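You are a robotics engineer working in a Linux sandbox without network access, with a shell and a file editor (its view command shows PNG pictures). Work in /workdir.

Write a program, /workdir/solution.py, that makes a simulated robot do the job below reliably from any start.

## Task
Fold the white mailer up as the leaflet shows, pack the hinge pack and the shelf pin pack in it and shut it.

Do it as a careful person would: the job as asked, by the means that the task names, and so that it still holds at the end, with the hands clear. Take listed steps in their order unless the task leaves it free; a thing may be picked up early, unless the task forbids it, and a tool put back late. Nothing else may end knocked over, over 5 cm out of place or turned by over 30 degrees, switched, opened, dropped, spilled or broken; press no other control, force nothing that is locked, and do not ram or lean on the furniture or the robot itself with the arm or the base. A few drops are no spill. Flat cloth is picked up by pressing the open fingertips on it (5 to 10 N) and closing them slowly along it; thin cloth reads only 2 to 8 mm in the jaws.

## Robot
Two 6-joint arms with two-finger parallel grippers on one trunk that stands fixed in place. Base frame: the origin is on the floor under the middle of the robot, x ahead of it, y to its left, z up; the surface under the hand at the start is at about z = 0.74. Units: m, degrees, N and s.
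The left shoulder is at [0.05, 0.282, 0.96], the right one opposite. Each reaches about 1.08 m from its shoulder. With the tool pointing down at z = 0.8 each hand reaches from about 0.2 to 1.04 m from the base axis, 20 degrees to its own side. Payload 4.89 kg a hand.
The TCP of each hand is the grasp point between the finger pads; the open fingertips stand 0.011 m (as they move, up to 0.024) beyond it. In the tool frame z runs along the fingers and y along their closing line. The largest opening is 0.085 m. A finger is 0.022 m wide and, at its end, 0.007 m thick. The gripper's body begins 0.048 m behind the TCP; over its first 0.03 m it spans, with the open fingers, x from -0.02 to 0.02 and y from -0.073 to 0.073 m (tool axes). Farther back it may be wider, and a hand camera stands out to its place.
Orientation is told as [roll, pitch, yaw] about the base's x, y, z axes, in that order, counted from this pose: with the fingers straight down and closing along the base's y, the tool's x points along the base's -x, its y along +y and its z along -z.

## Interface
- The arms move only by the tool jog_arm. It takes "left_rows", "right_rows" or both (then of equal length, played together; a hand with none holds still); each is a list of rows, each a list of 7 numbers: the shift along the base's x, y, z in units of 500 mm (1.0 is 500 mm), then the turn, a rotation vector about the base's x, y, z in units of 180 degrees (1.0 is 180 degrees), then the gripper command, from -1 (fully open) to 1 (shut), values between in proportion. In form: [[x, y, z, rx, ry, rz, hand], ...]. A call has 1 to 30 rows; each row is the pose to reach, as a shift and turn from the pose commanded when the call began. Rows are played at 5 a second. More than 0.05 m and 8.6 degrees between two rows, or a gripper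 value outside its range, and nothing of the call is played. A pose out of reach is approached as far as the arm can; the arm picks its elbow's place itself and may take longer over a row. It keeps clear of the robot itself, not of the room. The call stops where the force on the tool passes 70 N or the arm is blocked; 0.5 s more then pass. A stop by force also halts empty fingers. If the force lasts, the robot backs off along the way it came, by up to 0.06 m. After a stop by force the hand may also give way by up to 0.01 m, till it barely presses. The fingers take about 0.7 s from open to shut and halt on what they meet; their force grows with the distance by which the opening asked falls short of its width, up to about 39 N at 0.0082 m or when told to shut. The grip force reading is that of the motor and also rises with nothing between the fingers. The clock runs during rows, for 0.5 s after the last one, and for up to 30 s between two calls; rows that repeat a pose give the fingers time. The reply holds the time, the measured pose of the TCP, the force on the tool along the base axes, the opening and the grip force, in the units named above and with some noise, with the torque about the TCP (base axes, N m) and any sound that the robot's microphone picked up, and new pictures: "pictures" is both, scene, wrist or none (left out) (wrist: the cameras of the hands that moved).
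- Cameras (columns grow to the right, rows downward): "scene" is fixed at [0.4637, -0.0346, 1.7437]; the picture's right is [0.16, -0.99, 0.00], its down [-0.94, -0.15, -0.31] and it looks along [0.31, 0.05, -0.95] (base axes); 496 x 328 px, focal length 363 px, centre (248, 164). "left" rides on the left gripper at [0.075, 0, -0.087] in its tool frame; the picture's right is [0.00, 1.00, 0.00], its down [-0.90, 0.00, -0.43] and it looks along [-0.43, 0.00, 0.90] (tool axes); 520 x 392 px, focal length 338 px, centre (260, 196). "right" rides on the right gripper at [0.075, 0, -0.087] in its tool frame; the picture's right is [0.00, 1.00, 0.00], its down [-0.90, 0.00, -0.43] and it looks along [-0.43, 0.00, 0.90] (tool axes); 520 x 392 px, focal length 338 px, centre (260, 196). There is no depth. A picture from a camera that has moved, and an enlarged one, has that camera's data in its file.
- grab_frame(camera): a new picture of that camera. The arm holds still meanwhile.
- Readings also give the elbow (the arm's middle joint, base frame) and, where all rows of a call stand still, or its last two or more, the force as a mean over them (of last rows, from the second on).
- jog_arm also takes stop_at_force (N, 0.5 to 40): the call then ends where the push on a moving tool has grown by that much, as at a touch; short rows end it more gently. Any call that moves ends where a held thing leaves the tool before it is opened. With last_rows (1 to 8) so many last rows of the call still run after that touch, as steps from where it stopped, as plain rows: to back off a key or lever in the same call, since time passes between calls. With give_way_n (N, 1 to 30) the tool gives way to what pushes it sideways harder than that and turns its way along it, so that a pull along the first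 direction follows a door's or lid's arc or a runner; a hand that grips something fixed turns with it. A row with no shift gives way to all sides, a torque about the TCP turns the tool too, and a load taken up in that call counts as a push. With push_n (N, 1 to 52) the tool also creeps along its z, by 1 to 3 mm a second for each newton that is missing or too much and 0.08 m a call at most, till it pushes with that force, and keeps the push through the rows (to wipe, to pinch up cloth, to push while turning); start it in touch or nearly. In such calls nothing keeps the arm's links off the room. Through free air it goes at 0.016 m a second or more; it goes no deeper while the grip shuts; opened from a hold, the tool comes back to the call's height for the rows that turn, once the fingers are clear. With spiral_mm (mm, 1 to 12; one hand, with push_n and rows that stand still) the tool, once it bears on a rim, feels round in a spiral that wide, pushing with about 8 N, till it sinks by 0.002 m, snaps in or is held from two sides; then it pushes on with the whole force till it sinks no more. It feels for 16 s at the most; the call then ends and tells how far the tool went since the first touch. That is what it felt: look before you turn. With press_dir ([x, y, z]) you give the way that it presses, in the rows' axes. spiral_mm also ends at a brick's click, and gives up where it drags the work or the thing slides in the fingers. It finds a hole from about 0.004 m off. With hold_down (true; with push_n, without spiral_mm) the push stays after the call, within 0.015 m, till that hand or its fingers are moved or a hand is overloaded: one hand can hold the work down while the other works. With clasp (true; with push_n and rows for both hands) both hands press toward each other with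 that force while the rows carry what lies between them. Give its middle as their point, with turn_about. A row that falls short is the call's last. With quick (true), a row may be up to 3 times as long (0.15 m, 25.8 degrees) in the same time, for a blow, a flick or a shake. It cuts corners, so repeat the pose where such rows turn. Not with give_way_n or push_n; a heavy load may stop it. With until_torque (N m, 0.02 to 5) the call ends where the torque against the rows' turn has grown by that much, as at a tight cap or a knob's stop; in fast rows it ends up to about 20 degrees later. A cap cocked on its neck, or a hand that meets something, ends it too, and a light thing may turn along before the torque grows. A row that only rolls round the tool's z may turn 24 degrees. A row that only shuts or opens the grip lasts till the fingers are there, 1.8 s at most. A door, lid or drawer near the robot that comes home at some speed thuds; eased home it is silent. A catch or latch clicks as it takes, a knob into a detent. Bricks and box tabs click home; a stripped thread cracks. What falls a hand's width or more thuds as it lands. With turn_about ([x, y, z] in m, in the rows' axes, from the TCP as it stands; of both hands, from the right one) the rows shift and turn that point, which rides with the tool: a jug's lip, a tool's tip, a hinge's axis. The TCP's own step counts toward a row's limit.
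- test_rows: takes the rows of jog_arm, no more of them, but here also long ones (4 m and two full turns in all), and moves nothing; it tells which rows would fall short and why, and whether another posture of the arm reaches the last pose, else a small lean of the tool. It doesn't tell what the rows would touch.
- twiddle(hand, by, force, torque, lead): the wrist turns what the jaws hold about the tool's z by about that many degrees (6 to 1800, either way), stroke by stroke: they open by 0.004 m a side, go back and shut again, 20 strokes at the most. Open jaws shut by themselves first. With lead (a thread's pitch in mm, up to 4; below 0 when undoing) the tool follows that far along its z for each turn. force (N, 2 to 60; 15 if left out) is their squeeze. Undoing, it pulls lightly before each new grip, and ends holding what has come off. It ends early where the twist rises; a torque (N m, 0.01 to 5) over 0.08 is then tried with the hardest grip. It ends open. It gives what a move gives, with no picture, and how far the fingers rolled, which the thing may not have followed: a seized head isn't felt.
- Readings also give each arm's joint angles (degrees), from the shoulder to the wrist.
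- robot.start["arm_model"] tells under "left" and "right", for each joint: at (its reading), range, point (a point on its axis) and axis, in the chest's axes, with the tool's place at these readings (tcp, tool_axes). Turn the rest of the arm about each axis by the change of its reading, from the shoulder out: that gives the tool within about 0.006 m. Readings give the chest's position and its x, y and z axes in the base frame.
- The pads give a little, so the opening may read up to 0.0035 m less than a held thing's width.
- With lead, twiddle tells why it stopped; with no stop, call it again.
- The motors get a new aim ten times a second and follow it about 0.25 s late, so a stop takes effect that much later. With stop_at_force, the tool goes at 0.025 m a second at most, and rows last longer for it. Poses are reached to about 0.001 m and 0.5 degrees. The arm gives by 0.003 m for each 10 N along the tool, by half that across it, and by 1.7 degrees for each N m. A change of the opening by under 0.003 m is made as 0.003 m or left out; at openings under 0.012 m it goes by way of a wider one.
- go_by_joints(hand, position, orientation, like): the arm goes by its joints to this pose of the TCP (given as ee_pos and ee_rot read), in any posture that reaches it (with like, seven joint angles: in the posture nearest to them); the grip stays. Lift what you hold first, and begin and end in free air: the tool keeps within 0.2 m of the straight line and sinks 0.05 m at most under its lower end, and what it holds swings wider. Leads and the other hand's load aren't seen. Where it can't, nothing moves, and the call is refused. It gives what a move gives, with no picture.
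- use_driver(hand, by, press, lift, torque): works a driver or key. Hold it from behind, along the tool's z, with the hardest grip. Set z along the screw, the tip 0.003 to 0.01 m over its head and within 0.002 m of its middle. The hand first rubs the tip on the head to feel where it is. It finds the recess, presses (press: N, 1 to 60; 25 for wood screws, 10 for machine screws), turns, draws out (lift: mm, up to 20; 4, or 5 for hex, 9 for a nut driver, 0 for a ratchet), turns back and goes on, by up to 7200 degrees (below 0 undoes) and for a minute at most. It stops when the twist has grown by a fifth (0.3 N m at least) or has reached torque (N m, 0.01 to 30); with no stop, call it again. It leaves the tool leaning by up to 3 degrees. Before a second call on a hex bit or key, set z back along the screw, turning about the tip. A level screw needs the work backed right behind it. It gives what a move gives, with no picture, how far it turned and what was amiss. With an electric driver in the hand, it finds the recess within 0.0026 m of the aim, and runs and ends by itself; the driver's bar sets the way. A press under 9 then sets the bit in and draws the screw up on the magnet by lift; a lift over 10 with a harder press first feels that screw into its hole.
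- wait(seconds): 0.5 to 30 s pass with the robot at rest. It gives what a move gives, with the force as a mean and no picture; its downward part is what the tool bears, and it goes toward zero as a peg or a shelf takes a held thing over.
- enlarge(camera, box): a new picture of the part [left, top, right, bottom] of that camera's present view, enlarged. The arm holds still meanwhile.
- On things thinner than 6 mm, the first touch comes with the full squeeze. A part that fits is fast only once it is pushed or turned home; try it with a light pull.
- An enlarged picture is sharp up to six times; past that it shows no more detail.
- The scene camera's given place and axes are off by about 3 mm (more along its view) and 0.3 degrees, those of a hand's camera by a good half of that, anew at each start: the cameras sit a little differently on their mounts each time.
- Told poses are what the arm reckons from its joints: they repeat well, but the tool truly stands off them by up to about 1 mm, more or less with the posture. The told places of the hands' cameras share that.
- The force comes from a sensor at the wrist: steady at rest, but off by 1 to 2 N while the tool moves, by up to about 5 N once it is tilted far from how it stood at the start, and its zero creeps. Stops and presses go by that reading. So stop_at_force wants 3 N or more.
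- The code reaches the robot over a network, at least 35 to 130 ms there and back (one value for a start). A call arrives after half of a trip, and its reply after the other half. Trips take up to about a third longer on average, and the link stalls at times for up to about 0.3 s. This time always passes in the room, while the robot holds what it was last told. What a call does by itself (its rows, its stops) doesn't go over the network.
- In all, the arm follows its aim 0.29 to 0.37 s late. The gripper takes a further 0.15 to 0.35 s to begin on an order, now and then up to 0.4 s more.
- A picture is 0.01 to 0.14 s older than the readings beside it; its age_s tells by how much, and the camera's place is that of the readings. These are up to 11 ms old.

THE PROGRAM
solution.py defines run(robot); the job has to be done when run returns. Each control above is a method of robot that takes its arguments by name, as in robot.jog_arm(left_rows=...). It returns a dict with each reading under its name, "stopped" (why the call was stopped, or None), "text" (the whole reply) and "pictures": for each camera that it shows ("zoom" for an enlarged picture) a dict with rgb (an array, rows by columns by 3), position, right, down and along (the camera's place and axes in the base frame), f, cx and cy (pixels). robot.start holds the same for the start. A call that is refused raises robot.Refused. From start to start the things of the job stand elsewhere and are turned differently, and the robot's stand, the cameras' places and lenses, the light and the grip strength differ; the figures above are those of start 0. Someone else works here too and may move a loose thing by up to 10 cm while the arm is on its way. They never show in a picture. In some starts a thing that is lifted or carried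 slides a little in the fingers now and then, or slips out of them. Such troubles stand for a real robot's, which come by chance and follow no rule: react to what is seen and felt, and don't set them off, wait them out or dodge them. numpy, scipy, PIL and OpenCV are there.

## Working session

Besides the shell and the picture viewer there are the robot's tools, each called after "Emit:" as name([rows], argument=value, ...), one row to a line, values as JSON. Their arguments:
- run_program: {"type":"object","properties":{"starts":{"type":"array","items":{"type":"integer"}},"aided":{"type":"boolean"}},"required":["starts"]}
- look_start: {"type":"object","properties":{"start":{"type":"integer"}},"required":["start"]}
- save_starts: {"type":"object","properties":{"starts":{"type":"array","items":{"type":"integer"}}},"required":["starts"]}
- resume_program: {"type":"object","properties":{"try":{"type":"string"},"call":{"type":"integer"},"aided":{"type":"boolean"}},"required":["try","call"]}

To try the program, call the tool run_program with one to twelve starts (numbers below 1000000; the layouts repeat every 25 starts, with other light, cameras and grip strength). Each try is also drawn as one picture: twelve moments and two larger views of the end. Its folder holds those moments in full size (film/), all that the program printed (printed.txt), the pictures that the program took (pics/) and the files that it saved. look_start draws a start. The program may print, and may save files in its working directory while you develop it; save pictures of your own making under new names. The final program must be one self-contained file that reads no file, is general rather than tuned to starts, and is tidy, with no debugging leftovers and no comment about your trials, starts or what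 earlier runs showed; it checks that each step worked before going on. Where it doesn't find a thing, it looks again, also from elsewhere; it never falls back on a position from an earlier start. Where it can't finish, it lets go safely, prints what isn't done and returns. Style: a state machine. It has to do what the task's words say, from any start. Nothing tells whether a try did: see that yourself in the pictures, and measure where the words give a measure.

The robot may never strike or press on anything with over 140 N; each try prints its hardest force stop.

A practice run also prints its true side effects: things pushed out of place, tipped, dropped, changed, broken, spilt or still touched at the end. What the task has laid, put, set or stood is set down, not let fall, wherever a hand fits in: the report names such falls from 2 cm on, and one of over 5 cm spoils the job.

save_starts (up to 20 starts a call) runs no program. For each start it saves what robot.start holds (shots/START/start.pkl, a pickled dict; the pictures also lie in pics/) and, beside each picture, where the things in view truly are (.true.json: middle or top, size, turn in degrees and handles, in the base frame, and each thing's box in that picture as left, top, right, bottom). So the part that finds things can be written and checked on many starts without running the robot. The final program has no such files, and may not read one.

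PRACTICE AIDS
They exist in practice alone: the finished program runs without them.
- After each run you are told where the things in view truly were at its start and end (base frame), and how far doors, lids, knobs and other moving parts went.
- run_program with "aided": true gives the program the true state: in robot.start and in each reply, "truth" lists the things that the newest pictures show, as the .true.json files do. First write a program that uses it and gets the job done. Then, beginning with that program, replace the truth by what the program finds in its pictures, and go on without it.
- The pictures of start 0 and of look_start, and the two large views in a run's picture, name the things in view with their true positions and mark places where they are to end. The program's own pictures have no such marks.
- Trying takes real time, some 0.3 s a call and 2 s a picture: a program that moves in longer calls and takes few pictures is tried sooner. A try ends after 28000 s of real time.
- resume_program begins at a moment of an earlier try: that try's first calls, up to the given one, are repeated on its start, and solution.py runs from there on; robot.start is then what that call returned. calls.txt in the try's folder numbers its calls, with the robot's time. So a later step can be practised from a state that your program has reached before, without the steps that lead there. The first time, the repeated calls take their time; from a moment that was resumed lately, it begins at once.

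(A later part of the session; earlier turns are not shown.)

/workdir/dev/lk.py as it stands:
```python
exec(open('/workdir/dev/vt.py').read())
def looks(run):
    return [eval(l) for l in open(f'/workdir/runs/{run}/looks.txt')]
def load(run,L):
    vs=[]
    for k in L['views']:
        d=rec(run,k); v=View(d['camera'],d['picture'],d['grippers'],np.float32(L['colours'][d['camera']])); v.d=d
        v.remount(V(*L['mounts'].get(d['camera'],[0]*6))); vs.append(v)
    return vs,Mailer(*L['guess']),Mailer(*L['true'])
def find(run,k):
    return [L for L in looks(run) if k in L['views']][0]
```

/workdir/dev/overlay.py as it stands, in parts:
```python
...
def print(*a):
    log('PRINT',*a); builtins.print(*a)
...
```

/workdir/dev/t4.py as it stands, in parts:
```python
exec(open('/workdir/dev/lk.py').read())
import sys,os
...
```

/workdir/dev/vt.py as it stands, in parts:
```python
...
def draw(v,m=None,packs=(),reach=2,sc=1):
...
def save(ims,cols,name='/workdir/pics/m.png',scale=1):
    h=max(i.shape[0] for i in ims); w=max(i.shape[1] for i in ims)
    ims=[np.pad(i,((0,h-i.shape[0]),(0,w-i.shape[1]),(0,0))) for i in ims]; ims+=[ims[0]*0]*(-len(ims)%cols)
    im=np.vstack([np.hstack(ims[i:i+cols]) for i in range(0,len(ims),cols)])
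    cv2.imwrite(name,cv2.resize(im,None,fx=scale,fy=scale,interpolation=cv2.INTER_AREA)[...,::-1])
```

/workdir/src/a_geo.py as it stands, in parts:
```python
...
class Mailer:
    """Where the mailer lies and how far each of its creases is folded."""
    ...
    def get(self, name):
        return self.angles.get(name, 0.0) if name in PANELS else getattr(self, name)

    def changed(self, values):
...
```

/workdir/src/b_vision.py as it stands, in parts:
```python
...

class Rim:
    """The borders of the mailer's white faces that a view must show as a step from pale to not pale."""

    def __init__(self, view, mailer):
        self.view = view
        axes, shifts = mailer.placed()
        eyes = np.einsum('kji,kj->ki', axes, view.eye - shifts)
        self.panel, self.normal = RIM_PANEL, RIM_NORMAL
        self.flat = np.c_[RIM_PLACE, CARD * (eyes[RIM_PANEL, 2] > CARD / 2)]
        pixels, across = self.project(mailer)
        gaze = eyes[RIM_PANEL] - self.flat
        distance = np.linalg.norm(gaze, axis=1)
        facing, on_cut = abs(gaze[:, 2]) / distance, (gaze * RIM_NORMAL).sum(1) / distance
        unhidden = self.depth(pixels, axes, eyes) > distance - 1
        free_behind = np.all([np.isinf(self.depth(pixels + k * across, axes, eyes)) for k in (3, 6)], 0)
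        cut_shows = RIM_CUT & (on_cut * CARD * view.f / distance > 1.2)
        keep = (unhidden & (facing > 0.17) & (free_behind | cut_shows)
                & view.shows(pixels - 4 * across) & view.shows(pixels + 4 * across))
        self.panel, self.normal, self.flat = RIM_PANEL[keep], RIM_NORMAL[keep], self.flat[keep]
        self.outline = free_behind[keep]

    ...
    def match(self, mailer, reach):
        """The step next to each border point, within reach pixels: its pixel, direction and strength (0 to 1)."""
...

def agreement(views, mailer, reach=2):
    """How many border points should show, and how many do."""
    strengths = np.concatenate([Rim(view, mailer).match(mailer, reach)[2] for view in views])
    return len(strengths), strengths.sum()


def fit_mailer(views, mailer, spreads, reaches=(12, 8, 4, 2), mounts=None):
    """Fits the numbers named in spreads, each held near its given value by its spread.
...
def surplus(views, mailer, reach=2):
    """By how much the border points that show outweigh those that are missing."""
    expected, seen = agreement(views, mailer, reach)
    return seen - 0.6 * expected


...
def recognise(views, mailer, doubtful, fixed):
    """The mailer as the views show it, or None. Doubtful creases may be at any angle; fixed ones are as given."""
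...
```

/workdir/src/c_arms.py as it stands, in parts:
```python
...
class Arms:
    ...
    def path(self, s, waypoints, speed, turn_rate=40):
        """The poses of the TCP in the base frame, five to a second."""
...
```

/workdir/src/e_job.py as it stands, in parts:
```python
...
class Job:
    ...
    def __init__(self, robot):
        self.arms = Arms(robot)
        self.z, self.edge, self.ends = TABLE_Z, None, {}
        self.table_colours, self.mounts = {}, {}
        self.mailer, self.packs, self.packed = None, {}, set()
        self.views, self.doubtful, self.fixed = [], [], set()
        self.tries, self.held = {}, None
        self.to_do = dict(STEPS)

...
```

Emit:
run_program(starts=[20,22,23,4,7,13], aided=true)

```text
start 20: the program ran to its end; ended at 287 s after 146 calls; force stops 0; side effects: none; picture: runs/066_start20/film.png
truly, at the start (base frame, m): white mailer middle [0.761, 0.031, 0.741], turned -66.0 degrees; hinge pack middle [0.664, 0.257, 0.749], turned 173.0 degrees; white mailer inside top [0.765, 0.032, 0.743], turned -66.0 degrees; shelf pin pack middle [0.754, -0.288, 0.749], turned -93.0 degrees; white mailer left inner wall middle [0.686, 0.199, 0.741], turned to 0.0 degrees (shut 90.0, open 0.0); white mailer left wall top middle [0.698, 0.172, 0.741], turned to -0.0 degrees (shut 90.0, open 0.0); white mailer left outer wall middle [0.71, 0.145, 0.741], turned to -0.0 degrees (shut 90.0, open 0.0); white mailer left back ear middle [0.783, 0.169, 0.741], turned to 0.0 degrees (shut 90.0, open 0.0); white mailer right front ear middle [0.739, -0.107, 0.741], turned to -0.0 degrees (shut 90.0, open 0.0); white mailer left front ear middle [0.643, 0.107, 0.741], turned to -0.0 degrees (shut 90.0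, open 0.0); white mailer left lid wing middle [0.86, 0.191, 0.741], turned to 0.0 degrees (shut 90.0, open 0.0); white mailer right inner wall middle [0.836, -0.137, 0.741], turned to 0.0 degrees (shut 90.0, open 0.0); white mailer right wall top middle [0.824, -0.111, 0.741], turned to -0.0 degrees (shut 90.0, open 0.0); white mailer right outer wall middle [0.812, -0.083, 0.741], turned to -0.0 degrees (shut 90.0, open 0.0); white mailer front wall middle [0.69, -0.001, 0.741], turned to 0.0 degrees (shut 90.0, open 0.0); white mailer back wall middle [0.833, 0.063, 0.741], turned to -0.0 degrees (shut 90.0, open 0.0)
truly, at the end (base frame, m): white mailer middle [0.656, 0.009, 0.741], turned -88.0 degrees; hinge pack middle [0.66, 0.385, 0.749], turned 180.0 degrees; white mailer inside top [0.66, 0.009, 0.743], turned -88.0 degrees; shelf pin pack middle [0.658, -0.385, 0.749], turned -180.0 degrees; white mailer left front ear middle [0.594, 0.124, 0.766], turned to -13.4 degrees (shut 90.0, open 0.0); white mailer left inner wall middle [0.651, 0.192, 0.742], turned to 0.0 degrees (shut 90.0, open 0.0); white mailer left lid wing middle [0.743, 0.117, 0.837], turned to 0.1 degrees (shut 90.0, open 0.0); white mailer right front ear middle [0.628, -0.084, 0.768], turned to 97.1 degrees (shut 90.0, open 0.0); white mailer left wall top middle [0.651, 0.164, 0.742], turned to 0.0 degrees (shut 90.0, open 0.0); white mailer right inner wall middle [0.661, -0.175, 0.742], turned to -0.0 degrees (shut 90.0, open 0.0)
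truly, parts that move: white mailer left inner wall turns from 90 (shut) to 0 (open) degrees: 0 at the start, 0 to 0 on the way, 0 at the end; white mailer left wall top turns from 90 (shut) to 0 (open) degrees: -0 at the start, -0 to -0 on the way, 0 at the end; white mailer left outer wall turns from 90 (shut) to 0 (open) degrees: -0 at the start, -0 to 0.1 on the way, 0.1 at the end; white mailer left back ear turns from 90 (shut) to 0 (open) degrees: 0 at the start, -5.6 to 0.2 on the way, -1 at the end; white mailer right front ear turns from 90 (shut) to 0 (open) degrees: -0 at the start, -30.4 to 163.8 on the way, 97.1 at the end; white mailer left front ear turns from 90 (shut) to 0 (open) degrees: -0 at the start, -30.4 to -0 on the way, -13.4 at the end; white mailer left lid wing turns from 90 (shut) to 0 (open) degrees: 0 at the start, 0 to 0.1 on the way, 0.1 at the end; white mailer right inner wall turns from 90 (shut) to 0 (open) degrees: 0 at the start, 0 to 0 on the way, -0 at the end
Given up, since folding the right ears in did not succeed in 4 tries. Not done: folding the ears in, locking the side walls, packing the packs, folding the lid's flaps, shutting the lid.

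start 22: the program ran to its end; ended at 578 s after 280 calls; force stops 0; side effects: none; picture: runs/066_start22/film.png
truly, at the start (base frame, m): white mailer middle [0.695, 0.056, 0.741], turned -125.0 degrees; hinge pack middle [0.874, 0.194, 0.749], turned -83.0 degrees; white mailer inside top [0.698, 0.054, 0.743], turned -125.0 degrees; shelf pin pack middle [0.823, -0.275, 0.749], turned -94.0 degrees; white mailer left front ear middle [0.699, 0.196, 0.741], turned to -0.0 degrees (shut 90.0, open 0.0); white mailer left inner wall middle [0.8, 0.207, 0.741], turned to 0.0 degrees (shut 90.0, open 0.0); white mailer left wall top middle [0.783, 0.183, 0.741], turned to -0.0 degrees (shut 90.0, open 0.0); white mailer left outer wall middle [0.766, 0.159, 0.741], turned to -0.0 degrees (shut 90.0, open 0.0); white mailer right lid wing middle [0.762, -0.12, 0.741], turned to 0.0 degrees (shut 90.0, open 0.0); white mailer right back ear middle [0.691, -0.084, 0.741], turned to 0.0 degrees (shut 90.0, open 0.0); white mailer front wall middle [0.631, 0.1, 0.741], turned to 0.0 degrees (shut 90.0, open 0.0); white mailer right inner wall middle [0.59, -0.095, 0.741], turned to 0.0 degrees (shut 90.0, open 0.0); white mailer right wall top middle [0.607, -0.071, 0.741], turned to 0.0 degrees (shut 90.0, open 0.0); white mailer left back ear middle [0.825, 0.109, 0.741], turned to 0.0 degrees (shut 90.0, open 0.0); white mailer right outer wall middle [0.624, -0.047, 0.741], turned to -0.0 degrees (shut 90.0, open 0.0); white mailer tuck flap middle [0.882, -0.073, 0.741], turned to -0.0 degrees (shut 90.0, open 0.0)
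truly, at the end (base frame, m): white mailer middle [0.646, -0.002, 0.741], turned -93.0 degrees; hinge pack middle [0.65, 0.027, 0.752], turned -3.0 degrees; white mailer right wall top middle [0.64, -0.097, 0.794], turned to 91.9 degrees (shut 90.0, open 0.0); white mailer lid middle [0.646, -0.002, 0.792], turned to 91.3 degrees (shut 90.0, open 0.0); white mailer right lid wing middle [0.641, -0.088, 0.773], turned to 94.6 degrees (shut 90.0, open 0.0); white mailer right inner wall middle [0.64, -0.094, 0.769], turned to 87.3 degrees (shut 90.0, open 0.0); white mailer right outer wall middle [0.64, -0.101, 0.768], turned to 89.5 degrees (shut 90.0, open 0.0); white mailer left wall top middle [0.651, 0.093, 0.794], turned to 92.3 degrees (shut 90.0, open 0.0); white mailer front wall middle [0.594, 0.0, 0.768], turned to 89.1 degrees (shut 90.0, open 0.0); white mailer tuck flap middle [0.597, 0.0, 0.767], turned to 88.2 degrees (shut 90.0, open 0.0); white mailer left front ear middle [0.621, 0.094, 0.767], turned to 89.4 degrees (shut 90.0, open 0.0); white mailer back wall middle [0.696, -0.005, 0.768], turned to 91.3 degrees (shut 90.0, open 0.0); white mailer left lid wing middle [0.651, 0.082, 0.773], turned to 96.0 degrees (shut 90.0, open 0.0); white mailer left inner wall middle [0.651, 0.089, 0.769], turned to 86.9 degrees (shut 90.0, open 0.0); white mailer left outer wall middle [0.651, 0.096, 0.768], turned to 89.5 degrees (shut 90.0, open 0.0); white mailer left back ear middle [0.679, 0.091, 0.766], turned to 89.4 degrees (shut 90.0, open 0.0)
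truly, parts that move: white mailer left front ear turns from 90 (shut) to 0 (open) degrees: -0 at the start, -36.9 to 162.3 on the way, 89.4 at the end; white mailer left inner wall turns from 90 (shut) to 0 (open) degrees: 0 at the start, 0 to 108.9 on the way, 86.9 at the end; white mailer left wall top turns from 90 (shut) to 0 (open) degrees: -0 at the start, -0 to 99.2 on the way, 92.3 at the end; white mailer left outer wall turns from 90 (shut) to 0 (open) degrees: -0 at the start, -0 to 90.5 on the way, 89.5 at the end; white mailer right lid wing turns from 90 (shut) to 0 (open) degrees: 0 at the start, 0 to 162.4 on the way, 94.6 at the end; white mailer right back ear turns from 90 (shut) to 0 (open) degrees: 0 at the start, -6 to 160.7 on the way, 89.4 at the end; white mailer front wall turns from 90 (shut) to 0 (open) degrees: 0 at the start, -2.4 to 149 on the way, 89.1 at the end; white mailer right inner wall turns from 90 (shut) to 0 (open) degrees: 0 at the start, 0 to 108.5 on the way, 87.3 at the end
The mailer is folded, packed and shut.

start 23: the program ran to its end; ended at 373 s after 176 calls; force stops 0; side effects: none; picture: runs/066_start23/film.png
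truly, at the start (base frame, m): white mailer middle [0.776, 0.095, 0.741], turned 30.0 degrees; hinge pack middle [0.676, 0.38, 0.749], turned 6.0 degrees; white mailer inside top [0.774, 0.099, 0.743], turned 30.0 degrees; shelf pin pack middle [0.766, -0.103, 0.749], turned -104.0 degrees; white mailer tuck flap middle [0.664, 0.293, 0.741], turned to -0.0 degrees (shut 90.0, open 0.0); white mailer left front ear middle [0.712, -0.029, 0.741], turned to -0.0 degrees (shut 90.0, open 0.0); white mailer left lid wing middle [0.607, 0.178, 0.741], turned to 0.0 degrees (shut 90.0, open 0.0); white mailer lid middle [0.7, 0.23, 0.741], turned to -0.0 degrees (shut 90.0, open 0.0); white mailer left inner wall middle [0.616, 0.005, 0.741], turned to -0.0 degrees (shut 90.0, open 0.0); white mailer left wall top middle [0.641, 0.019, 0.741], turned to -0.0 degrees (shut 90.0, open 0.0); white mailer left outer wall middle [0.667, 0.034, 0.741], turned to -0.0 degrees (shut 90.0, open 0.0); white mailer right lid wing middle [0.791, 0.283, 0.741], turned to 0.0 degrees (shut 90.0, open 0.0); white mailer left back ear middle [0.636, 0.104, 0.741], turned to 0.0 degrees (shut 90.0, open 0.0); white mailer back wall middle [0.737, 0.163, 0.741], turned to -0.0 degrees (shut 90.0, open 0.0); white mailer front wall middle [0.814, 0.028, 0.741], turned to 0.0 degrees (shut 90.0, open 0.0); white mailer right back ear middle [0.84, 0.22, 0.741], turned to 0.0 degrees (shut 90.0, open 0.0)
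truly, at the end (base frame, m): white mailer middle [0.703, -0.002, 0.741], turned -92.0 degrees; hinge pack middle [0.828, 0.385, 0.749], turned 0.0 degrees; white mailer inside top [0.707, -0.002, 0.743], turned -92.0 degrees; shelf pin pack middle [0.712, -0.385, 0.749], turned -180.0 degrees
truly, parts that move: white mailer tuck flap turns from 90 (shut) to 0 (open) degrees: -0 at the start, -2.4 to 0.3 on the way, -0.9 at the end; white mailer left front ear turns from 90 (shut) to 0 (open) degrees: -0 at the start, -32.1 to 165.2 on the way, 98.5 at the end; white mailer left lid wing turns from 90 (shut) to 0 (open) degrees: 0 at the start, 0 to 1.3 on the way, 1.2 at the end; white mailer lid turns from 90 (shut) to 0 (open) degrees: -0 at the start, -0 to 13.6 on the way, 0.4 at the end; white mailer left inner wall turns from 90 (shut) to 0 (open) degrees: -0 at the start, -0 to -0 on the way, -0 at the end; white mailer left wall top turns from 90 (shut) to 0 (open) degrees: -0 at the start, -0 to -0 on the way, -0 at the end; white mailer left outer wall turns from 90 (shut) to 0 (open) degrees: -0 at the start, -0 to 0.2 on the way, 0.1 at the end; white mailer right lid wing turns from 90 (shut) to 0 (open) degrees: 0 at the start, 0 to 0.9 on the way, 0.8 at the end
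Given up, since folding the left ears in did not succeed in 4 tries. Not done: folding the ears in, locking the side walls, packing the packs, folding the lid's flaps, shutting the lid.

start 4: the program ran to its end; ended at 554 s after 267 calls; force stops 0; side effects: none; picture: runs/066_start4/film.png
truly, at the start (base frame, m): white mailer middle [0.732, -0.009, 0.741], turned 148.0 degrees; hinge pack middle [0.765, 0.38, 0.749], turned 3.0 degrees; white mailer inside top [0.73, -0.012, 0.743], turned 148.0 degrees; shelf pin pack middle [0.971, -0.128, 0.749], turned 83.0 degrees; white mailer left lid wing middle [0.739, -0.197, 0.741], turned to 0.0 degrees (shut 90.0, open 0.0); white mailer tuck flap middle [0.611, -0.201, 0.741], turned to -0.0 degrees (shut 90.0, open 0.0); white mailer lid middle [0.65, -0.14, 0.741], turned to -0.0 degrees (shut 90.0, open 0.0); white mailer left back ear middle [0.791, -0.136, 0.741], turned to 0.0 degrees (shut 90.0, open 0.0); white mailer back wall middle [0.691, -0.075, 0.741], turned to -0.0 degrees (shut 90.0, open 0.0); white mailer right front ear middle [0.674, 0.118, 0.741], turned to -0.0 degrees (shut 90.0, open 0.0); white mailer left wall top middle [0.863, -0.092, 0.741], turned to -0.0 degrees (shut 90.0, open 0.0); white mailer left inner wall middle [0.888, -0.107, 0.741], turned to -0.0 degrees (shut 90.0, open 0.0); white mailer left outer wall middle [0.838, -0.076, 0.741], turned to -0.0 degrees (shut 90.0, open 0.0); white mailer right lid wing middle [0.56, -0.084, 0.741], turned to 0.0 degrees (shut 90.0, open 0.0); white mailer right inner wall middle [0.577, 0.089, 0.741], turned to 0.0 degrees (shut 90.0, open 0.0); white mailer right wall top middle [0.602, 0.074,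 0.741], turned to -0.0 degrees (shut 90.0, open 0.0)
truly, at the end (base frame, m): white mailer middle [0.643, 0.004, 0.741], turned -89.0 degrees; white mailer inside top [0.647, 0.004, 0.743], turned -89.0 degrees; white mailer right wall top middle [0.646, -0.091, 0.794], turned to 92.0 degrees (shut 90.0, open 0.0); white mailer lid middle [0.644, 0.004, 0.792], turned to 91.3 degrees (shut 90.0, open 0.0); white mailer right lid wing middle [0.646, -0.081, 0.773], turned to 94.9 degrees (shut 90.0, open 0.0); white mailer right inner wall middle [0.645, -0.087, 0.769], turned to 87.2 degrees (shut 90.0, open 0.0); white mailer right outer wall middle [0.646, -0.095, 0.768], turned to 89.5 degrees (shut 90.0, open 0.0); white mailer right back ear middle [0.674, -0.09, 0.766], turned to 89.4 degrees (shut 90.0, open 0.0); white mailer left wall top middle [0.641, 0.099, 0.794], turned to 93.0 degrees (shut 90.0, open 0.0); white mailer front wall middle [0.591, 0.003, 0.768], turned to 89.1 degrees (shut 90.0, open 0.0); white mailer tuck flap middle [0.594, 0.003, 0.767], turned to 88.2 degrees (shut 90.0, open 0.0); white mailer left front ear middle [0.611, 0.098, 0.767], turned to 89.4 degrees (shut 90.0, open 0.0); white mailer back wall middle [0.694, 0.005, 0.768], turned to 91.3 degrees (shut 90.0, open 0.0); white mailer left lid wing middle [0.642, 0.089, 0.773], turned to 96.3 degrees (shut 90.0, open 0.0); white mailer left inner wall middle [0.641, 0.095, 0.768], turned to 86.2 degrees (shut 90.0, open 0.0); white mailer left outer wall middle [0.641, 0.102, 0.768], turned to 89.5 degrees (shut 90.0, open 0.0)
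truly, parts that move: white mailer left lid wing turns from 90 (shut) to 0 (open) degrees: 0 at the start, 0 to 164.5 on the way, 96.3 at the end; white mailer tuck flap turns from 90 (shut) to 0 (open) degrees: -0 at the start, -5.4 to 117.1 on the way, 88.2 at the end; white mailer lid turns from 90 (shut) to 0 (open) degrees: -0 at the start, -30 to 91.3 on the way, 91.3 at the end; white mailer left back ear turns from 90 (shut) to 0 (open) degrees: 0 at the start, -6.4 to 161.8 on the way, 89.4 at the end; white mailer back wall turns from 90 (shut) to 0 (open) degrees: -0 at the start, -0.1 to 137.8 on the way, 91.3 at the end; white mailer right front ear turns from 90 (shut) to 0 (open) degrees: -0 at the start, -32.2 to 165.3 on the way, 89.4 at the end; white mailer left wall top turns from 90 (shut) to 0 (open) degrees: -0 at the start, -0 to 99.2 on the way, 93 at the end; white mailer left inner wall turns from 90 (shut) to 0 (open) degrees: -0 at the start, -0 to 108.9 on the way, 86.2 at the end
The mailer is folded, packed and shut.

start 7: the program ran to its end; ended at 520 s after 249 calls; force stops 0; side effects: none; picture: runs/066_start7/film.png
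truly, at the start (base frame, m): white mailer middle [0.591, 0.133, 0.741], turned -89.0 degrees; hinge pack middle [0.771, 0.345, 0.749], turned 156.0 degrees; white mailer inside top [0.595, 0.134, 0.743], turned -89.0 degrees; shelf pin pack middle [0.861, -0.042, 0.749], turned 48.0 degrees; white mailer left inner wall middle [0.588, 0.317, 0.741], turned to 0.0 degrees (shut 90.0, open 0.0); white mailer left wall top middle [0.589, 0.288, 0.741], turned to 0.0 degrees (shut 90.0, open 0.0); white mailer left outer wall middle [0.589, 0.258, 0.741], turned to -0.0 degrees (shut 90.0, open 0.0); white mailer left front ear middle [0.513, 0.25, 0.741], turned to -0.0 degrees (shut 90.0, open 0.0); white mailer left back ear middle [0.666, 0.252, 0.741], turned to 0.0 degrees (shut 90.0, open 0.0); white mailer left lid wing middle [0.745, 0.242, 0.741], turned to 0.0 degrees (shut 90.0, open 0.0); white mailer right inner wall middle [0.594, -0.05, 0.741], turned to 0.0 degrees (shut 90.0, open 0.0); white mailer right wall top middle [0.593, -0.021, 0.741], turned to 0.0 degrees (shut 90.0, open 0.0); white mailer right outer wall middle [0.593, 0.008, 0.741], turned to -0.0 degrees (shut 90.0, open 0.0); white mailer front wall middle [0.513, 0.132, 0.741], turned to -0.0 degrees (shut 90.0, open 0.0); white mailer right front ear middle [0.516, 0.015, 0.741], turned to -0.0 degrees (shut 90.0, open 0.0); white mailer back wall middle [0.669, 0.135, 0.741], turned to -0.0 degrees (shut 90.0, open 0.0)
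truly, at the end (base frame, m): white mailer middle [0.594, 0.015, 0.741], turned -89.0 degrees; hinge pack middle [0.598, 0.042, 0.752], turned -180.0 degrees; white mailer right wall top middle [0.595, -0.08, 0.794], turned to 92.0 degrees (shut 90.0, open 0.0); white mailer lid middle [0.594, 0.015, 0.792], turned to 91.3 degrees (shut 90.0, open 0.0); white mailer right lid wing middle [0.595, -0.071, 0.773], turned to 94.2 degrees (shut 90.0, open 0.0); white mailer right inner wall middle [0.595, -0.076, 0.769], turned to 87.3 degrees (shut 90.0, open 0.0); white mailer right outer wall middle [0.595, -0.084, 0.768], turned to 89.5 degrees (shut 90.0, open 0.0); white mailer left wall top middle [0.593, 0.11, 0.794], turned to 93.2 degrees (shut 90.0, open 0.0); white mailer front wall middle [0.542, 0.015, 0.768], turned to 89.1 degrees (shut 90.0, open 0.0); white mailer tuck flap middle [0.545, 0.015, 0.767], turned to 88.2 degrees (shut 90.0, open 0.0); white mailer left front ear middle [0.563, 0.11, 0.767], turned to 89.4 degrees (shut 90.0, open 0.0); white mailer back wall middle [0.645, 0.016, 0.768], turned to 91.3 degrees (shut 90.0, open 0.0); white mailer left lid wing middle [0.593, 0.1, 0.773], turned to 95.9 degrees (shut 90.0, open 0.0); white mailer left inner wall middle [0.593, 0.106, 0.768], turned to 86.0 degrees (shut 90.0, open 0.0); white mailer left outer wall middle [0.593, 0.114, 0.768], turned to 89.5 degrees (shut 90.0, open 0.0)
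truly, parts that move: white mailer left inner wall turns from 90 (shut) to 0 (open) degrees: 0 at the start, 0 to 109 on the way, 86 at the end; white mailer left wall top turns from 90 (shut) to 0 (open) degrees: 0 at the start, 0 to 99.1 on the way, 93.2 at the end; white mailer left outer wall turns from 90 (shut) to 0 (open) degrees: -0 at the start, -0 to 90.5 on the way, 89.5 at the end; white mailer left front ear turns from 90 (shut) to 0 (open) degrees: -0 at the start, -29.2 to 167.2 on the way, 89.4 at the end; white mailer left back ear turns from 90 (shut) to 0 (open) degrees: 0 at the start, -6.2 to 161.2 on the way, 89.4 at the end; white mailer left lid wing turns from 90 (shut) to 0 (open) degrees: 0 at the start, 0 to 164 on the way, 95.9 at the end; white mailer right inner wall turns from 90 (shut) to 0 (open) degrees: 0 at the start, 0 to 109.4 on the way, 87.3 at the end; white mailer right wall top turns from 90 (shut) to 0 (open) degrees: 0 at the start, 0 to 98.3 on the way, 92 at the end
The mailer is folded, packed and shut.

start 13: the program ran to its end; ended at 510 s after 252 calls; force stops 0; side effects: none; picture: runs/066_start13/film.png
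truly, at the start (base frame, m): white mailer middle [0.737, 0.029, 0.741], turned -81.0 degrees; hinge pack middle [0.849, 0.255, 0.749], turned 135.0 degrees; white mailer inside top [0.741, 0.03, 0.743], turned -81.0 degrees; shelf pin pack middle [0.965, -0.186, 0.749], turned 160.0 degrees
truly, at the end (base frame, m): white mailer middle [0.693, 0.001, 0.741], turned -89.0 degrees; shelf pin pack middle [0.696, -0.03, 0.752], turned -178.0 degrees; white mailer right wall top middle [0.695, -0.095, 0.794], turned to 91.8 degrees (shut 90.0, open 0.0); white mailer lid middle [0.693, 0.001, 0.792], turned to 91.3 degrees (shut 90.0, open 0.0); white mailer right lid wing middle [0.695, -0.085, 0.773], turned to 94.5 degrees (shut 90.0, open 0.0); white mailer right inner wall middle [0.695, -0.091, 0.769], turned to 87.5 degrees (shut 90.0, open 0.0); white mailer right outer wall middle [0.695, -0.098, 0.768], turned to 89.5 degrees (shut 90.0, open 0.0); white mailer left wall top middle [0.69, 0.096, 0.794], turned to 94.0 degrees (shut 90.0, open 0.0); white mailer front wall middle [0.641, -0.001, 0.768], turned to 89.1 degrees (shut 90.0, open 0.0); white mailer tuck flap middle [0.644, -0.001, 0.767], turned to 88.2 degrees (shut 90.0, open 0.0); white mailer left front ear middle [0.661, 0.095, 0.767], turned to 89.4 degrees (shut 90.0, open 0.0); white mailer back wall middle [0.744, 0.002, 0.768], turned to 91.4 degrees (shut 90.0, open 0.0); white mailer left lid wing middle [0.691, 0.086, 0.773], turned to 95.6 degrees (shut 90.0, open 0.0); white mailer left inner wall middle [0.69, 0.092, 0.768], turned to 85.3 degrees (shut 90.0, open 0.0); white mailer left outer wall middle [0.69, 0.099, 0.768], turned to 89.5 degrees (shut 90.0, open 0.0)
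truly, parts that move: white mailer left inner wall turns from 90 (shut) to 0 (open) degrees: 0 at the start, 0 to 109.3 on the way, 85.3 at the end; white mailer left wall top turns from 90 (shut) to 0 (open) degrees: -0 at the start, -0 to 98.8 on the way, 94 at the end; white mailer left outer wall turns from 90 (shut) to 0 (open) degrees: -0 at the start, -0 to 90.5 on the way, 89.5 at the end; white mailer left front ear turns from 90 (shut) to 0 (open) degrees: -0 at the start, -33.3 to 164 on the way, 89.4 at the end; white mailer right inner wall turns from 90 (shut) to 0 (open) degrees: 0 at the start, 0 to 108.9 on the way, 87.5 at the end; white mailer left back ear turns from 90 (shut) to 0 (open) degrees: 0 at the start, -6.6 to 162.2 on the way, 89.4 at the end; white mailer right wall top turns from 90 (shut) to 0 (open) degrees: -0 at the start, -0 to 98.6 on the way, 91.8 at the end; white mailer right front ear turns from 90 (shut) to 0 (open) degrees: -0 at the start, -33.3 to 163.7 on the way, 89.4 at the end
The mailer is folded, packed and shut.
```

```bash
cd /workdir && for s in 20 23; do grep -E "^LOOK" runs/066_start$s/log.txt | tail -6 | sed -E 's/np.float64//g; s/  +/ /g' | cut -c1-150; done
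cat > /tmp/v.py <<'E'
exec(open('/workdir/dev/lk.py').read())
ims=[]
for run,i,name in (('066_start20',-4,'right'),('066_start23',-4,'left')):
    L=looks(run)[i]; vs,g,t=load(run,L); m=recognise(vs,g,L['doubtful'],set(L['fixed']))
    print(run,L['views'],{k:(round(m.get(k)),round(t.get(k))) for k in L['doubtful']})
    for k in L['doubtful']:
        b=m.changed({n:90 for n in L['doubtful']})
        print(k,[(a,round(surplus(vs,b.changed({k:a}),3))) for a in list(range(-90,101,15))+[85,95]])
    ims+=[draw(v,m) for v in vs]
save(ims,2)
E
python3 /tmp/v.py
```

```text
LOOK [22, 23] 0.98/470 err [-0.4 0.3 0.5] guess [ 0.8 -1. -0.3] bw=78/78 
LOOK [24, 25] 0.98/571 err [-0. -0.7 0.2] guess [-2.4 1.3 1.5] fw=86/86 lfe=-13/-14 rfe=-14/-14 
LOOK [26, 27] 0.96/590 err [ 0.4 -0.9 0.6] guess [-0.3 -1.7 0.2] rfe=-1/92 rbe=89/89 
LOOK [28, 29] 0.98/593 err [-0.8 -0.4 0.6] guess [-0.3 -0.9 0.6] rfe=-2/95 
LOOK [30, 31] 0.98/562 err [-0.6 0.1 -0.3] guess [-0.3 -0.4 -0.4] rfe=54/97 
LOOK [32, 33] 0.97/583 err [-0.3 -0.4 -0.3] guess [-0.3 -0.9 -0.3] rfe=54/97 
LOOK [28, 29] 0.98/537 err [ 0.5 -0.2 0.2] guess [-1.9 1.6 1.4] fw=86/86 lfe=-14/-14 rfe=-14/-14 
LOOK [30, 31] 0.98/588 err [ 0.2 -0.4 0.4] guess [ 0.2 -1.2 0.2] rfe=90/92 rbe=90/89 
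LOOK [32, 33] 0.97/568 err [-0.2 -0.5 0.3] guess [ 0.2 -0.4 0.4] lfe=-2/92 lbe=86/86 
LOOK [34, 35] 0.97/545 err [0.8 0.1 0.1] guess [1.2 0.5 0.3] lfe=-2/96 
LOOK [36, 37] 0.96/586 err [ 0.1 0.1 -0.1] guess [0.2 1.1 0.1] lfe=-2/98 
LOOK [38, 39] 0.96/587 err [-0.2 -0.1 -0.2] guess [-0.8 0.1 -0.1] lfe=-2/98 
066_start20 [26, 27] {'right back ear': (89, 89), 'right front ear': (-1, 92)}
right back ear [(-90, 205), (-75, 195), (-60, 193), (-45, 190), (-30, 192), (-15, 192), (0, 191), (15, 194), (30, 197), (45, 200), (60, 203), (75, 208), (90, 223), (85, 222), (95, 219)]
right front ear [(-90, 205), (-75, 205), (-60, 204), (-45, 204), (-30, 205), (-15, 207), (0, 223), (15, 220), (30, 218), (45, 220), (60, 219), (75, 221), (90, 223), (85, 223), (95, 223)]
066_start23 [32, 33] {'left back ear': (86, 86), 'left front ear': (-2, 92)}
left back ear [(-90, 205), (-75, 193), (-60, 191), (-45, 190), (-30, 182), (-15, 184), (0, 183), (15, 184), (30, 186), (45, 188), (60, 193), (75, 201), (90, 209), (85, 210), (95, 209)]
left front ear [(-90, 196), (-75, 196), (-60, 195), (-45, 182), (-30, 181), (-15, 186), (0, 210), (15, 208), (30, 206), (45, 206), (60, 206), (75, 207), (90, 209), (85, 208), (95, 209)]
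```

View /workdir/pics/m.png

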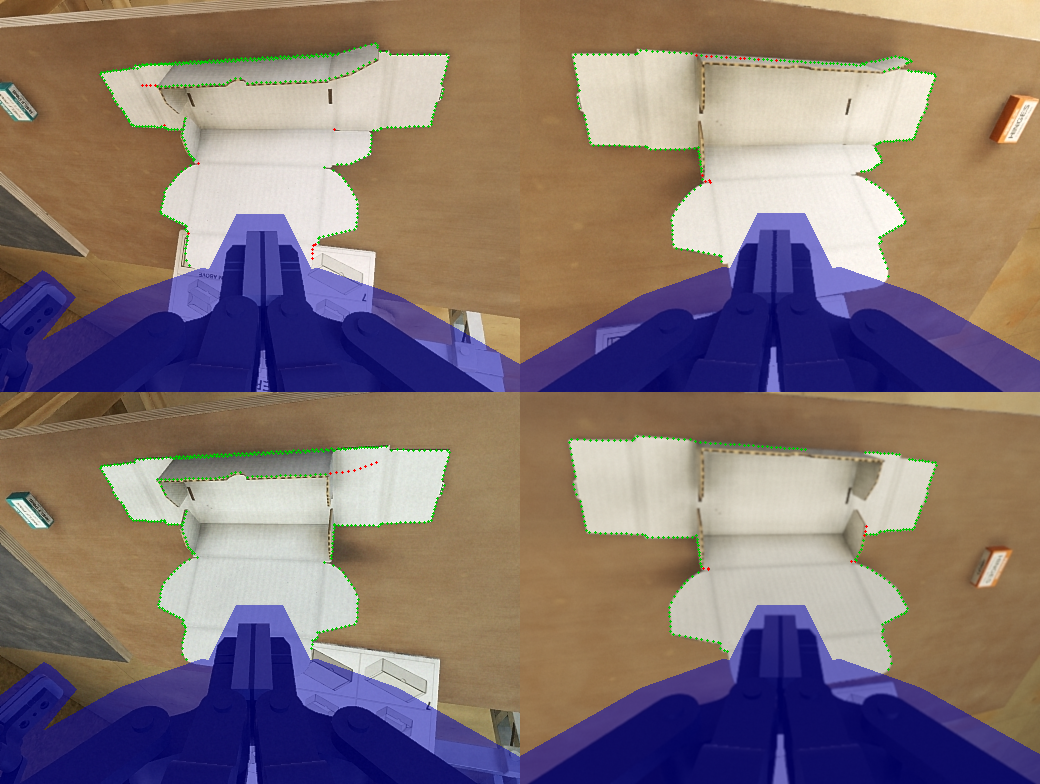

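```bash
cd /workdir && cat > dev/t5.py <<'E'
exec(open('/workdir/dev/lk.py').read())
import sys,os,inspect as I
from multiprocessing import Pool
from scipy.spatial import cKDTree
src=open('/workdir/src/b_vision.py').read()
rs=src[src.index('class Rim'):src.index('def agreement')]
exec(rs.replace('class Rim','class Rim2').replace("unhidden & (facing > 0.17) & (free_behind | cut_shows)","unhidden & ((facing > 0.17) & free_behind | cut_shows)"))
def sc(vs,m,R,reach):
    out=[]
    for v in vs:
        r=R(v,m); px,_,st=r.match(m,reach)
        w=1/cKDTree(px).query_ball_point(px,2.5,return_length=True) if len(px) else st
        out.append((len(st),st.sum(),w.sum(),(w*st).sum()))
    e,n,we,wn=np.sum(out,0)
    return [n-.6*e,n-.75*e,wn-.6*we,wn-.75*we]
def one(a):
    run,L=a; vs,g,t=load(run,L); res=[]
    t=Mailer(t.x,t.y,t.yaw,t.z,{k:(t.get(k) if k in L['fresh'] else g.get(k)) for k in g.angles})
    m=fit_mailer(vs,t,{'x':15,'y':15,'yaw':5,**{k:2 for k in t.angles if k not in L['fixed']}},(4,2))
    for k in L['doubtful']:
        if not k.endswith('ear') or k not in L['fresh']: continue
        an=np.arange(-90,101,10); T=t.get(k)
        S=np.array([sum((sc(vs,m.changed({k:a}),R,re_) for R in (Rim,Rim2) for re_ in (3,2)),[]) for a in [m.get(k),*an]])
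        wrong=(an<65) if T>72 else (an>=72)
        res.append((run,k,T,S[0]-S[1:][wrong].max(0)))
    return res
jobs=[(os.path.basename(r),L) for p in sys.argv[1:] for r in sorted(glob.glob('/workdir/runs/'+p+'_*')) if os.path.exists(r+'/looks.txt') for L in looks(os.path.basename(r)) if any(k.endswith('ear') for k in L['doubtful'])]
with Pool(2) as p: R=sum(p.map(one,jobs),[])
print('cols: Rim r3 [.6 .75 dd.6 dd.75] | Rim r2 | Rim2 r3 | Rim2 r2')
for name,f in (('front folded',lambda r:'front' in r[1] and r[2]>72),('front not',lambda r:'front' in r[1] and r[2]<=72),('back folded',lambda r:'back' in r[1] and r[2]>72)):
    M=np.array([r[3] for r in R if f(r)]); print(name,len(M)); print(' min',M.min(0)); print(' p10',np.percentile(M,10,0)); print(' med',np.median(M,0))
E
time python3 dev/t5.py 059 062 065 066
```

```text
cols: Rim r3 [.6 .75 dd.6 dd.75] | Rim r2 | Rim2 r3 | Rim2 r2
front folded 50
 min [-2.7 -1.9 -1.3 -1.9 -3.6 -3.  -2.4 -3.   1.9  2.7  2.9  2.7  0.9  1.6  2.3  2. ]
 p10 [-1.6 -0.8 -0.2 -0.4 -2.3 -1.7 -0.4 -0.7  3.9  4.3  5.4  5.3  2.9  4.1  4.1  4.2]
 med [-0.1  0.7  1.   0.6  0.1  0.7  1.   0.6  6.9  8.   8.6  8.6  5.7  6.8  7.6  7.6]
front not 45
 min [ 5.9  6.4  3.8  5.   9.9 10.4  7.8  9.   9.1  7.5  7.5  7.8 10.1  8.2  9.9  8.4]
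 p10 [10.2 10.7  8.2  9.3 12.3 12.8 10.9 11.6 13.4 13.4 12.1 11.9 16.2 15.7 14.3 15.1]
 med [12.4 12.7 11.3 11.9 15.3 15.7 13.5 14.6 16.2 16.6 15.1 15.6 20.1 19.7 18.2 18.6]
back folded 22
 min [ 8.7  9.6  9.   8.3 12.3 13.2  9.9  9.5 10.5  9.4 10.1  8.4 12.6 11.7  8.9  7.8]
 p10 [10.9 11.6  9.6  8.9 12.7 13.5 10.3  9.7 12.5 11.7 10.6  8.6 14.  13.  11.1  9.3]
 med [14.8 15.7 11.1 10.6 16.1 16.9 11.7 11.5 16.3 15.3 13.1 10.9 17.8 16.8 13.9 12.2]
real	1m23.240s
user	2m36.001s
sys	0m0.228s
```

```bash
cd /workdir && wc -l src/*.py && cat src/a_geo.py
```

```text
  157 src/a_geo.py
  349 src/b_vision.py
  208 src/c_arms.py
  276 src/d_folds.py
  547 src/e_job.py
 1537 total
"""Folds the white mailer as its leaflet shows, packs both packs into it and shuts it.

Lengths are in mm, angles in degrees. The mailer's own frame has its origin under the
middle of the base, u to the right, v towards the lid and z up. A hand's pose is
(fingertips, axes, opening) in that frame.
"""
import re
from contextlib import suppress
from functools import partial

import cv2
import numpy as np
from scipy.optimize import least_squares
from scipy.spatial.transform import Rotation


# ---------------------------------------------------------------- geometry

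def V(*values):
    return np.array(values, float)


def turn(axis, degrees):
    axis = np.asarray(axis, float)
    return Rotation.from_rotvec(axis / np.linalg.norm(axis) * np.radians(degrees)).as_matrix()


def RX(degrees):
    return turn((1, 0, 0), degrees)


def RY(degrees):
    return turn((0, 1, 0), degrees)


def RZ(degrees):
    return turn((0, 0, 1), degrees)


def cos_sin(degrees):
    return np.cos(np.radians(degrees)), np.sin(np.radians(degrees))


def wrap(degrees, period=360):
    return (degrees + period / 2) % period - period / 2


def inside(points, polygon):
    """Which of the points (n x 2) lie in the polygon."""
    a = np.asarray(polygon, float)
    b = np.roll(a, -1, 0)
    x, y = points[:, :1], points[:, 1:2]
    rise = np.where(b[:, 1] == a[:, 1], 1e-9, b[:, 1] - a[:, 1])
    crossed = ((a[:, 1] > y) != (b[:, 1] > y)) & (x < a[:, 0] + (y - a[:, 1]) * (b[:, 0] - a[:, 0]) / rise)
    return crossed.sum(1) % 2 == 1


# ---------------------------------------------------------------- the things

TABLE_Z = 740.0
CARD = 2.8
SPRINGS_BACK_TO = 0.6                   # the part of a fold that stays
HALF_WIDTH, HALF_DEPTH = 98.3, 51.5     # from the middle of the base to its creases
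EAR_CREASE, WING_CREASE, LID_DEPTH = 94.9, 87.1, 99.8
LID_CREASE = V(0, HALF_DEPTH, 54.2)     # once the back wall stands
BLANK_MIDDLE, BLANK_RADIUS = V(0, 45, 0), 230
SIDES = {-1: 'left', 1: 'right'}
PACKS = {'hinge pack': V(70, 40, 18), 'shelf pin pack': V(60, 36, 18)}


def make_panels():
    """name -> (parent, point on the crease, direction away from it, outline on the flat blank)"""
    def mirrored(half):
        return half + [(-u, v) for u, v in half[::-1] if u]

    panels = {
        'base': (None, None, None, mirrored([(98.3, -51.5), (98.3, 51.5)])),
        'front wall': ('base', (0, -51.5), (0, -1), mirrored(
            [(0, -93.6), (5.5, -95.2), (9.5, -99.1), (11, -104.6), (96, -104.6), (96, -51.5)])),
        'back wall': ('base', (0, 51.5), (0, 1), mirrored([(96, 51.5), (96, 105)])),
        'lid': ('back wall', (0, 104.3), (0, 1), mirrored([(88.1, 104.3), (88.1, 205.1)])),
        'tuck flap': ('lid', (0, 204.1), (0, 1), mirrored(
            [(82.8, 204.1), (82.8, 230), (81.1, 238.4), (76.4, 245.6), (69.2, 250.3), (60.8, 252)]))}
    ear = [(94.9, 55), (138.7, 55), (142.7, 59), (142.7, 86.8), (117.7, 101.3), (94.9, 103)]
    for s, side in SIDES.items():
        for name, parent, crease, outline in (
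                ('front ear', 'front wall', 94.9, [(u, -v) for u, v in ear]),
                ('back ear', 'back wall', 94.9, ear),
                ('outer wall', 'base', 98.3, [(98.3, -53.2), (152.6, -53.2), (152.6, 53.2), (98.3, 53.2)]),
                ('wall top', f'{side} outer wall', 151.3,
                 [(151.3, -49.2), (158.1, -48.9), (158.1, 48.9), (151.3, 49.2)]),
                ('inner wall', f'{side} wall top', 158.1,
                 [(158.1, -48.9), (209.7, -45.9), (209.7, -10), (212.7, -8), (212.7, 8), (209.7, 10),
                  (209.7, 45.9), (158.1, 48.9)]),
                ('lid wing', 'lid', 87.1,
                 [(87.1, 107.7), (96, 109), (103, 112.5), (110, 118), (117, 127), (124, 137), (131.3, 150),
                  (131.3, 182.7), (87.1, 197.7)])):
            panels[f'{side} {name}'] = (parent, (s * crease, 0), (s, 0), [(s * u, v) for u, v in outline])
    return panels


def make_rim(panels):
    """Points along the panels' borders: panel number, place, outward normal, and whether the border is a cut."""
    number, places, normals = [], [], []
    for i, (_, _, _, outline) in enumerate(panels.values()):
        for a, b in zip(V(*outline), np.roll(outline, -1, 0)):
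            length = np.linalg.norm(b - a)
            count = int(length / 5)
            normal = V(b[1] - a[1], a[0] - b[0]) / length
            if inside(((a + b) / 2 + normal * 0.5)[None], outline)[0]:
                normal = -normal
            for k in range(count):
                number.append(i)
                places.append(a + (b - a) * (k + 0.5) / count)
                normals.append(normal)
    places, normals = np.array(places), np.array(normals)
    joined = np.any([inside(places + 0.6 * normals, panel[3]) for panel in panels.values()], 0)
    return np.array(number), places, np.c_[normals, np.zeros(len(normals))], ~joined


PANELS = make_panels()
RIM_PANEL, RIM_PLACE, RIM_NORMAL, RIM_CUT = make_rim(PANELS)


class Mailer:
    """Where the mailer lies and how far each of its creases is folded."""

    def __init__(self, x, y, yaw, z=TABLE_Z, angles=None):
        self.x, self.y, self.yaw, self.z = x, y, yaw, z
        self.angles = dict(angles or {})

    def origin(self):
        return V(self.x, self.y, self.z)

    def get(self, name):
        return self.angles.get(name, 0.0) if name in PANELS else getattr(self, name)

    def changed(self, values):
        other = Mailer(self.x, self.y, self.yaw, self.z, self.angles)
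        for name, value in values.items():
            if name in PANELS:
                other.angles[name] = value
            else:
                setattr(other, name, value)
        return other

    def placed(self):
        """For each panel, the turn and the shift from the flat blank into the base frame."""
        place = {'base': (RZ(self.yaw), self.origin())}
        for name, (parent, point, away, _) in PANELS.items():
            if parent:
                fold, crease = turn((away[1], -away[0], 0), self.get(name)), V(*point, CARD / 2)
                axes, shift = place[parent]
                place[name] = (axes @ fold, axes @ (crease - fold @ crease) + shift)
        return np.array([p[0] for p in place.values()]), np.array([p[1] for p in place.values()])
```

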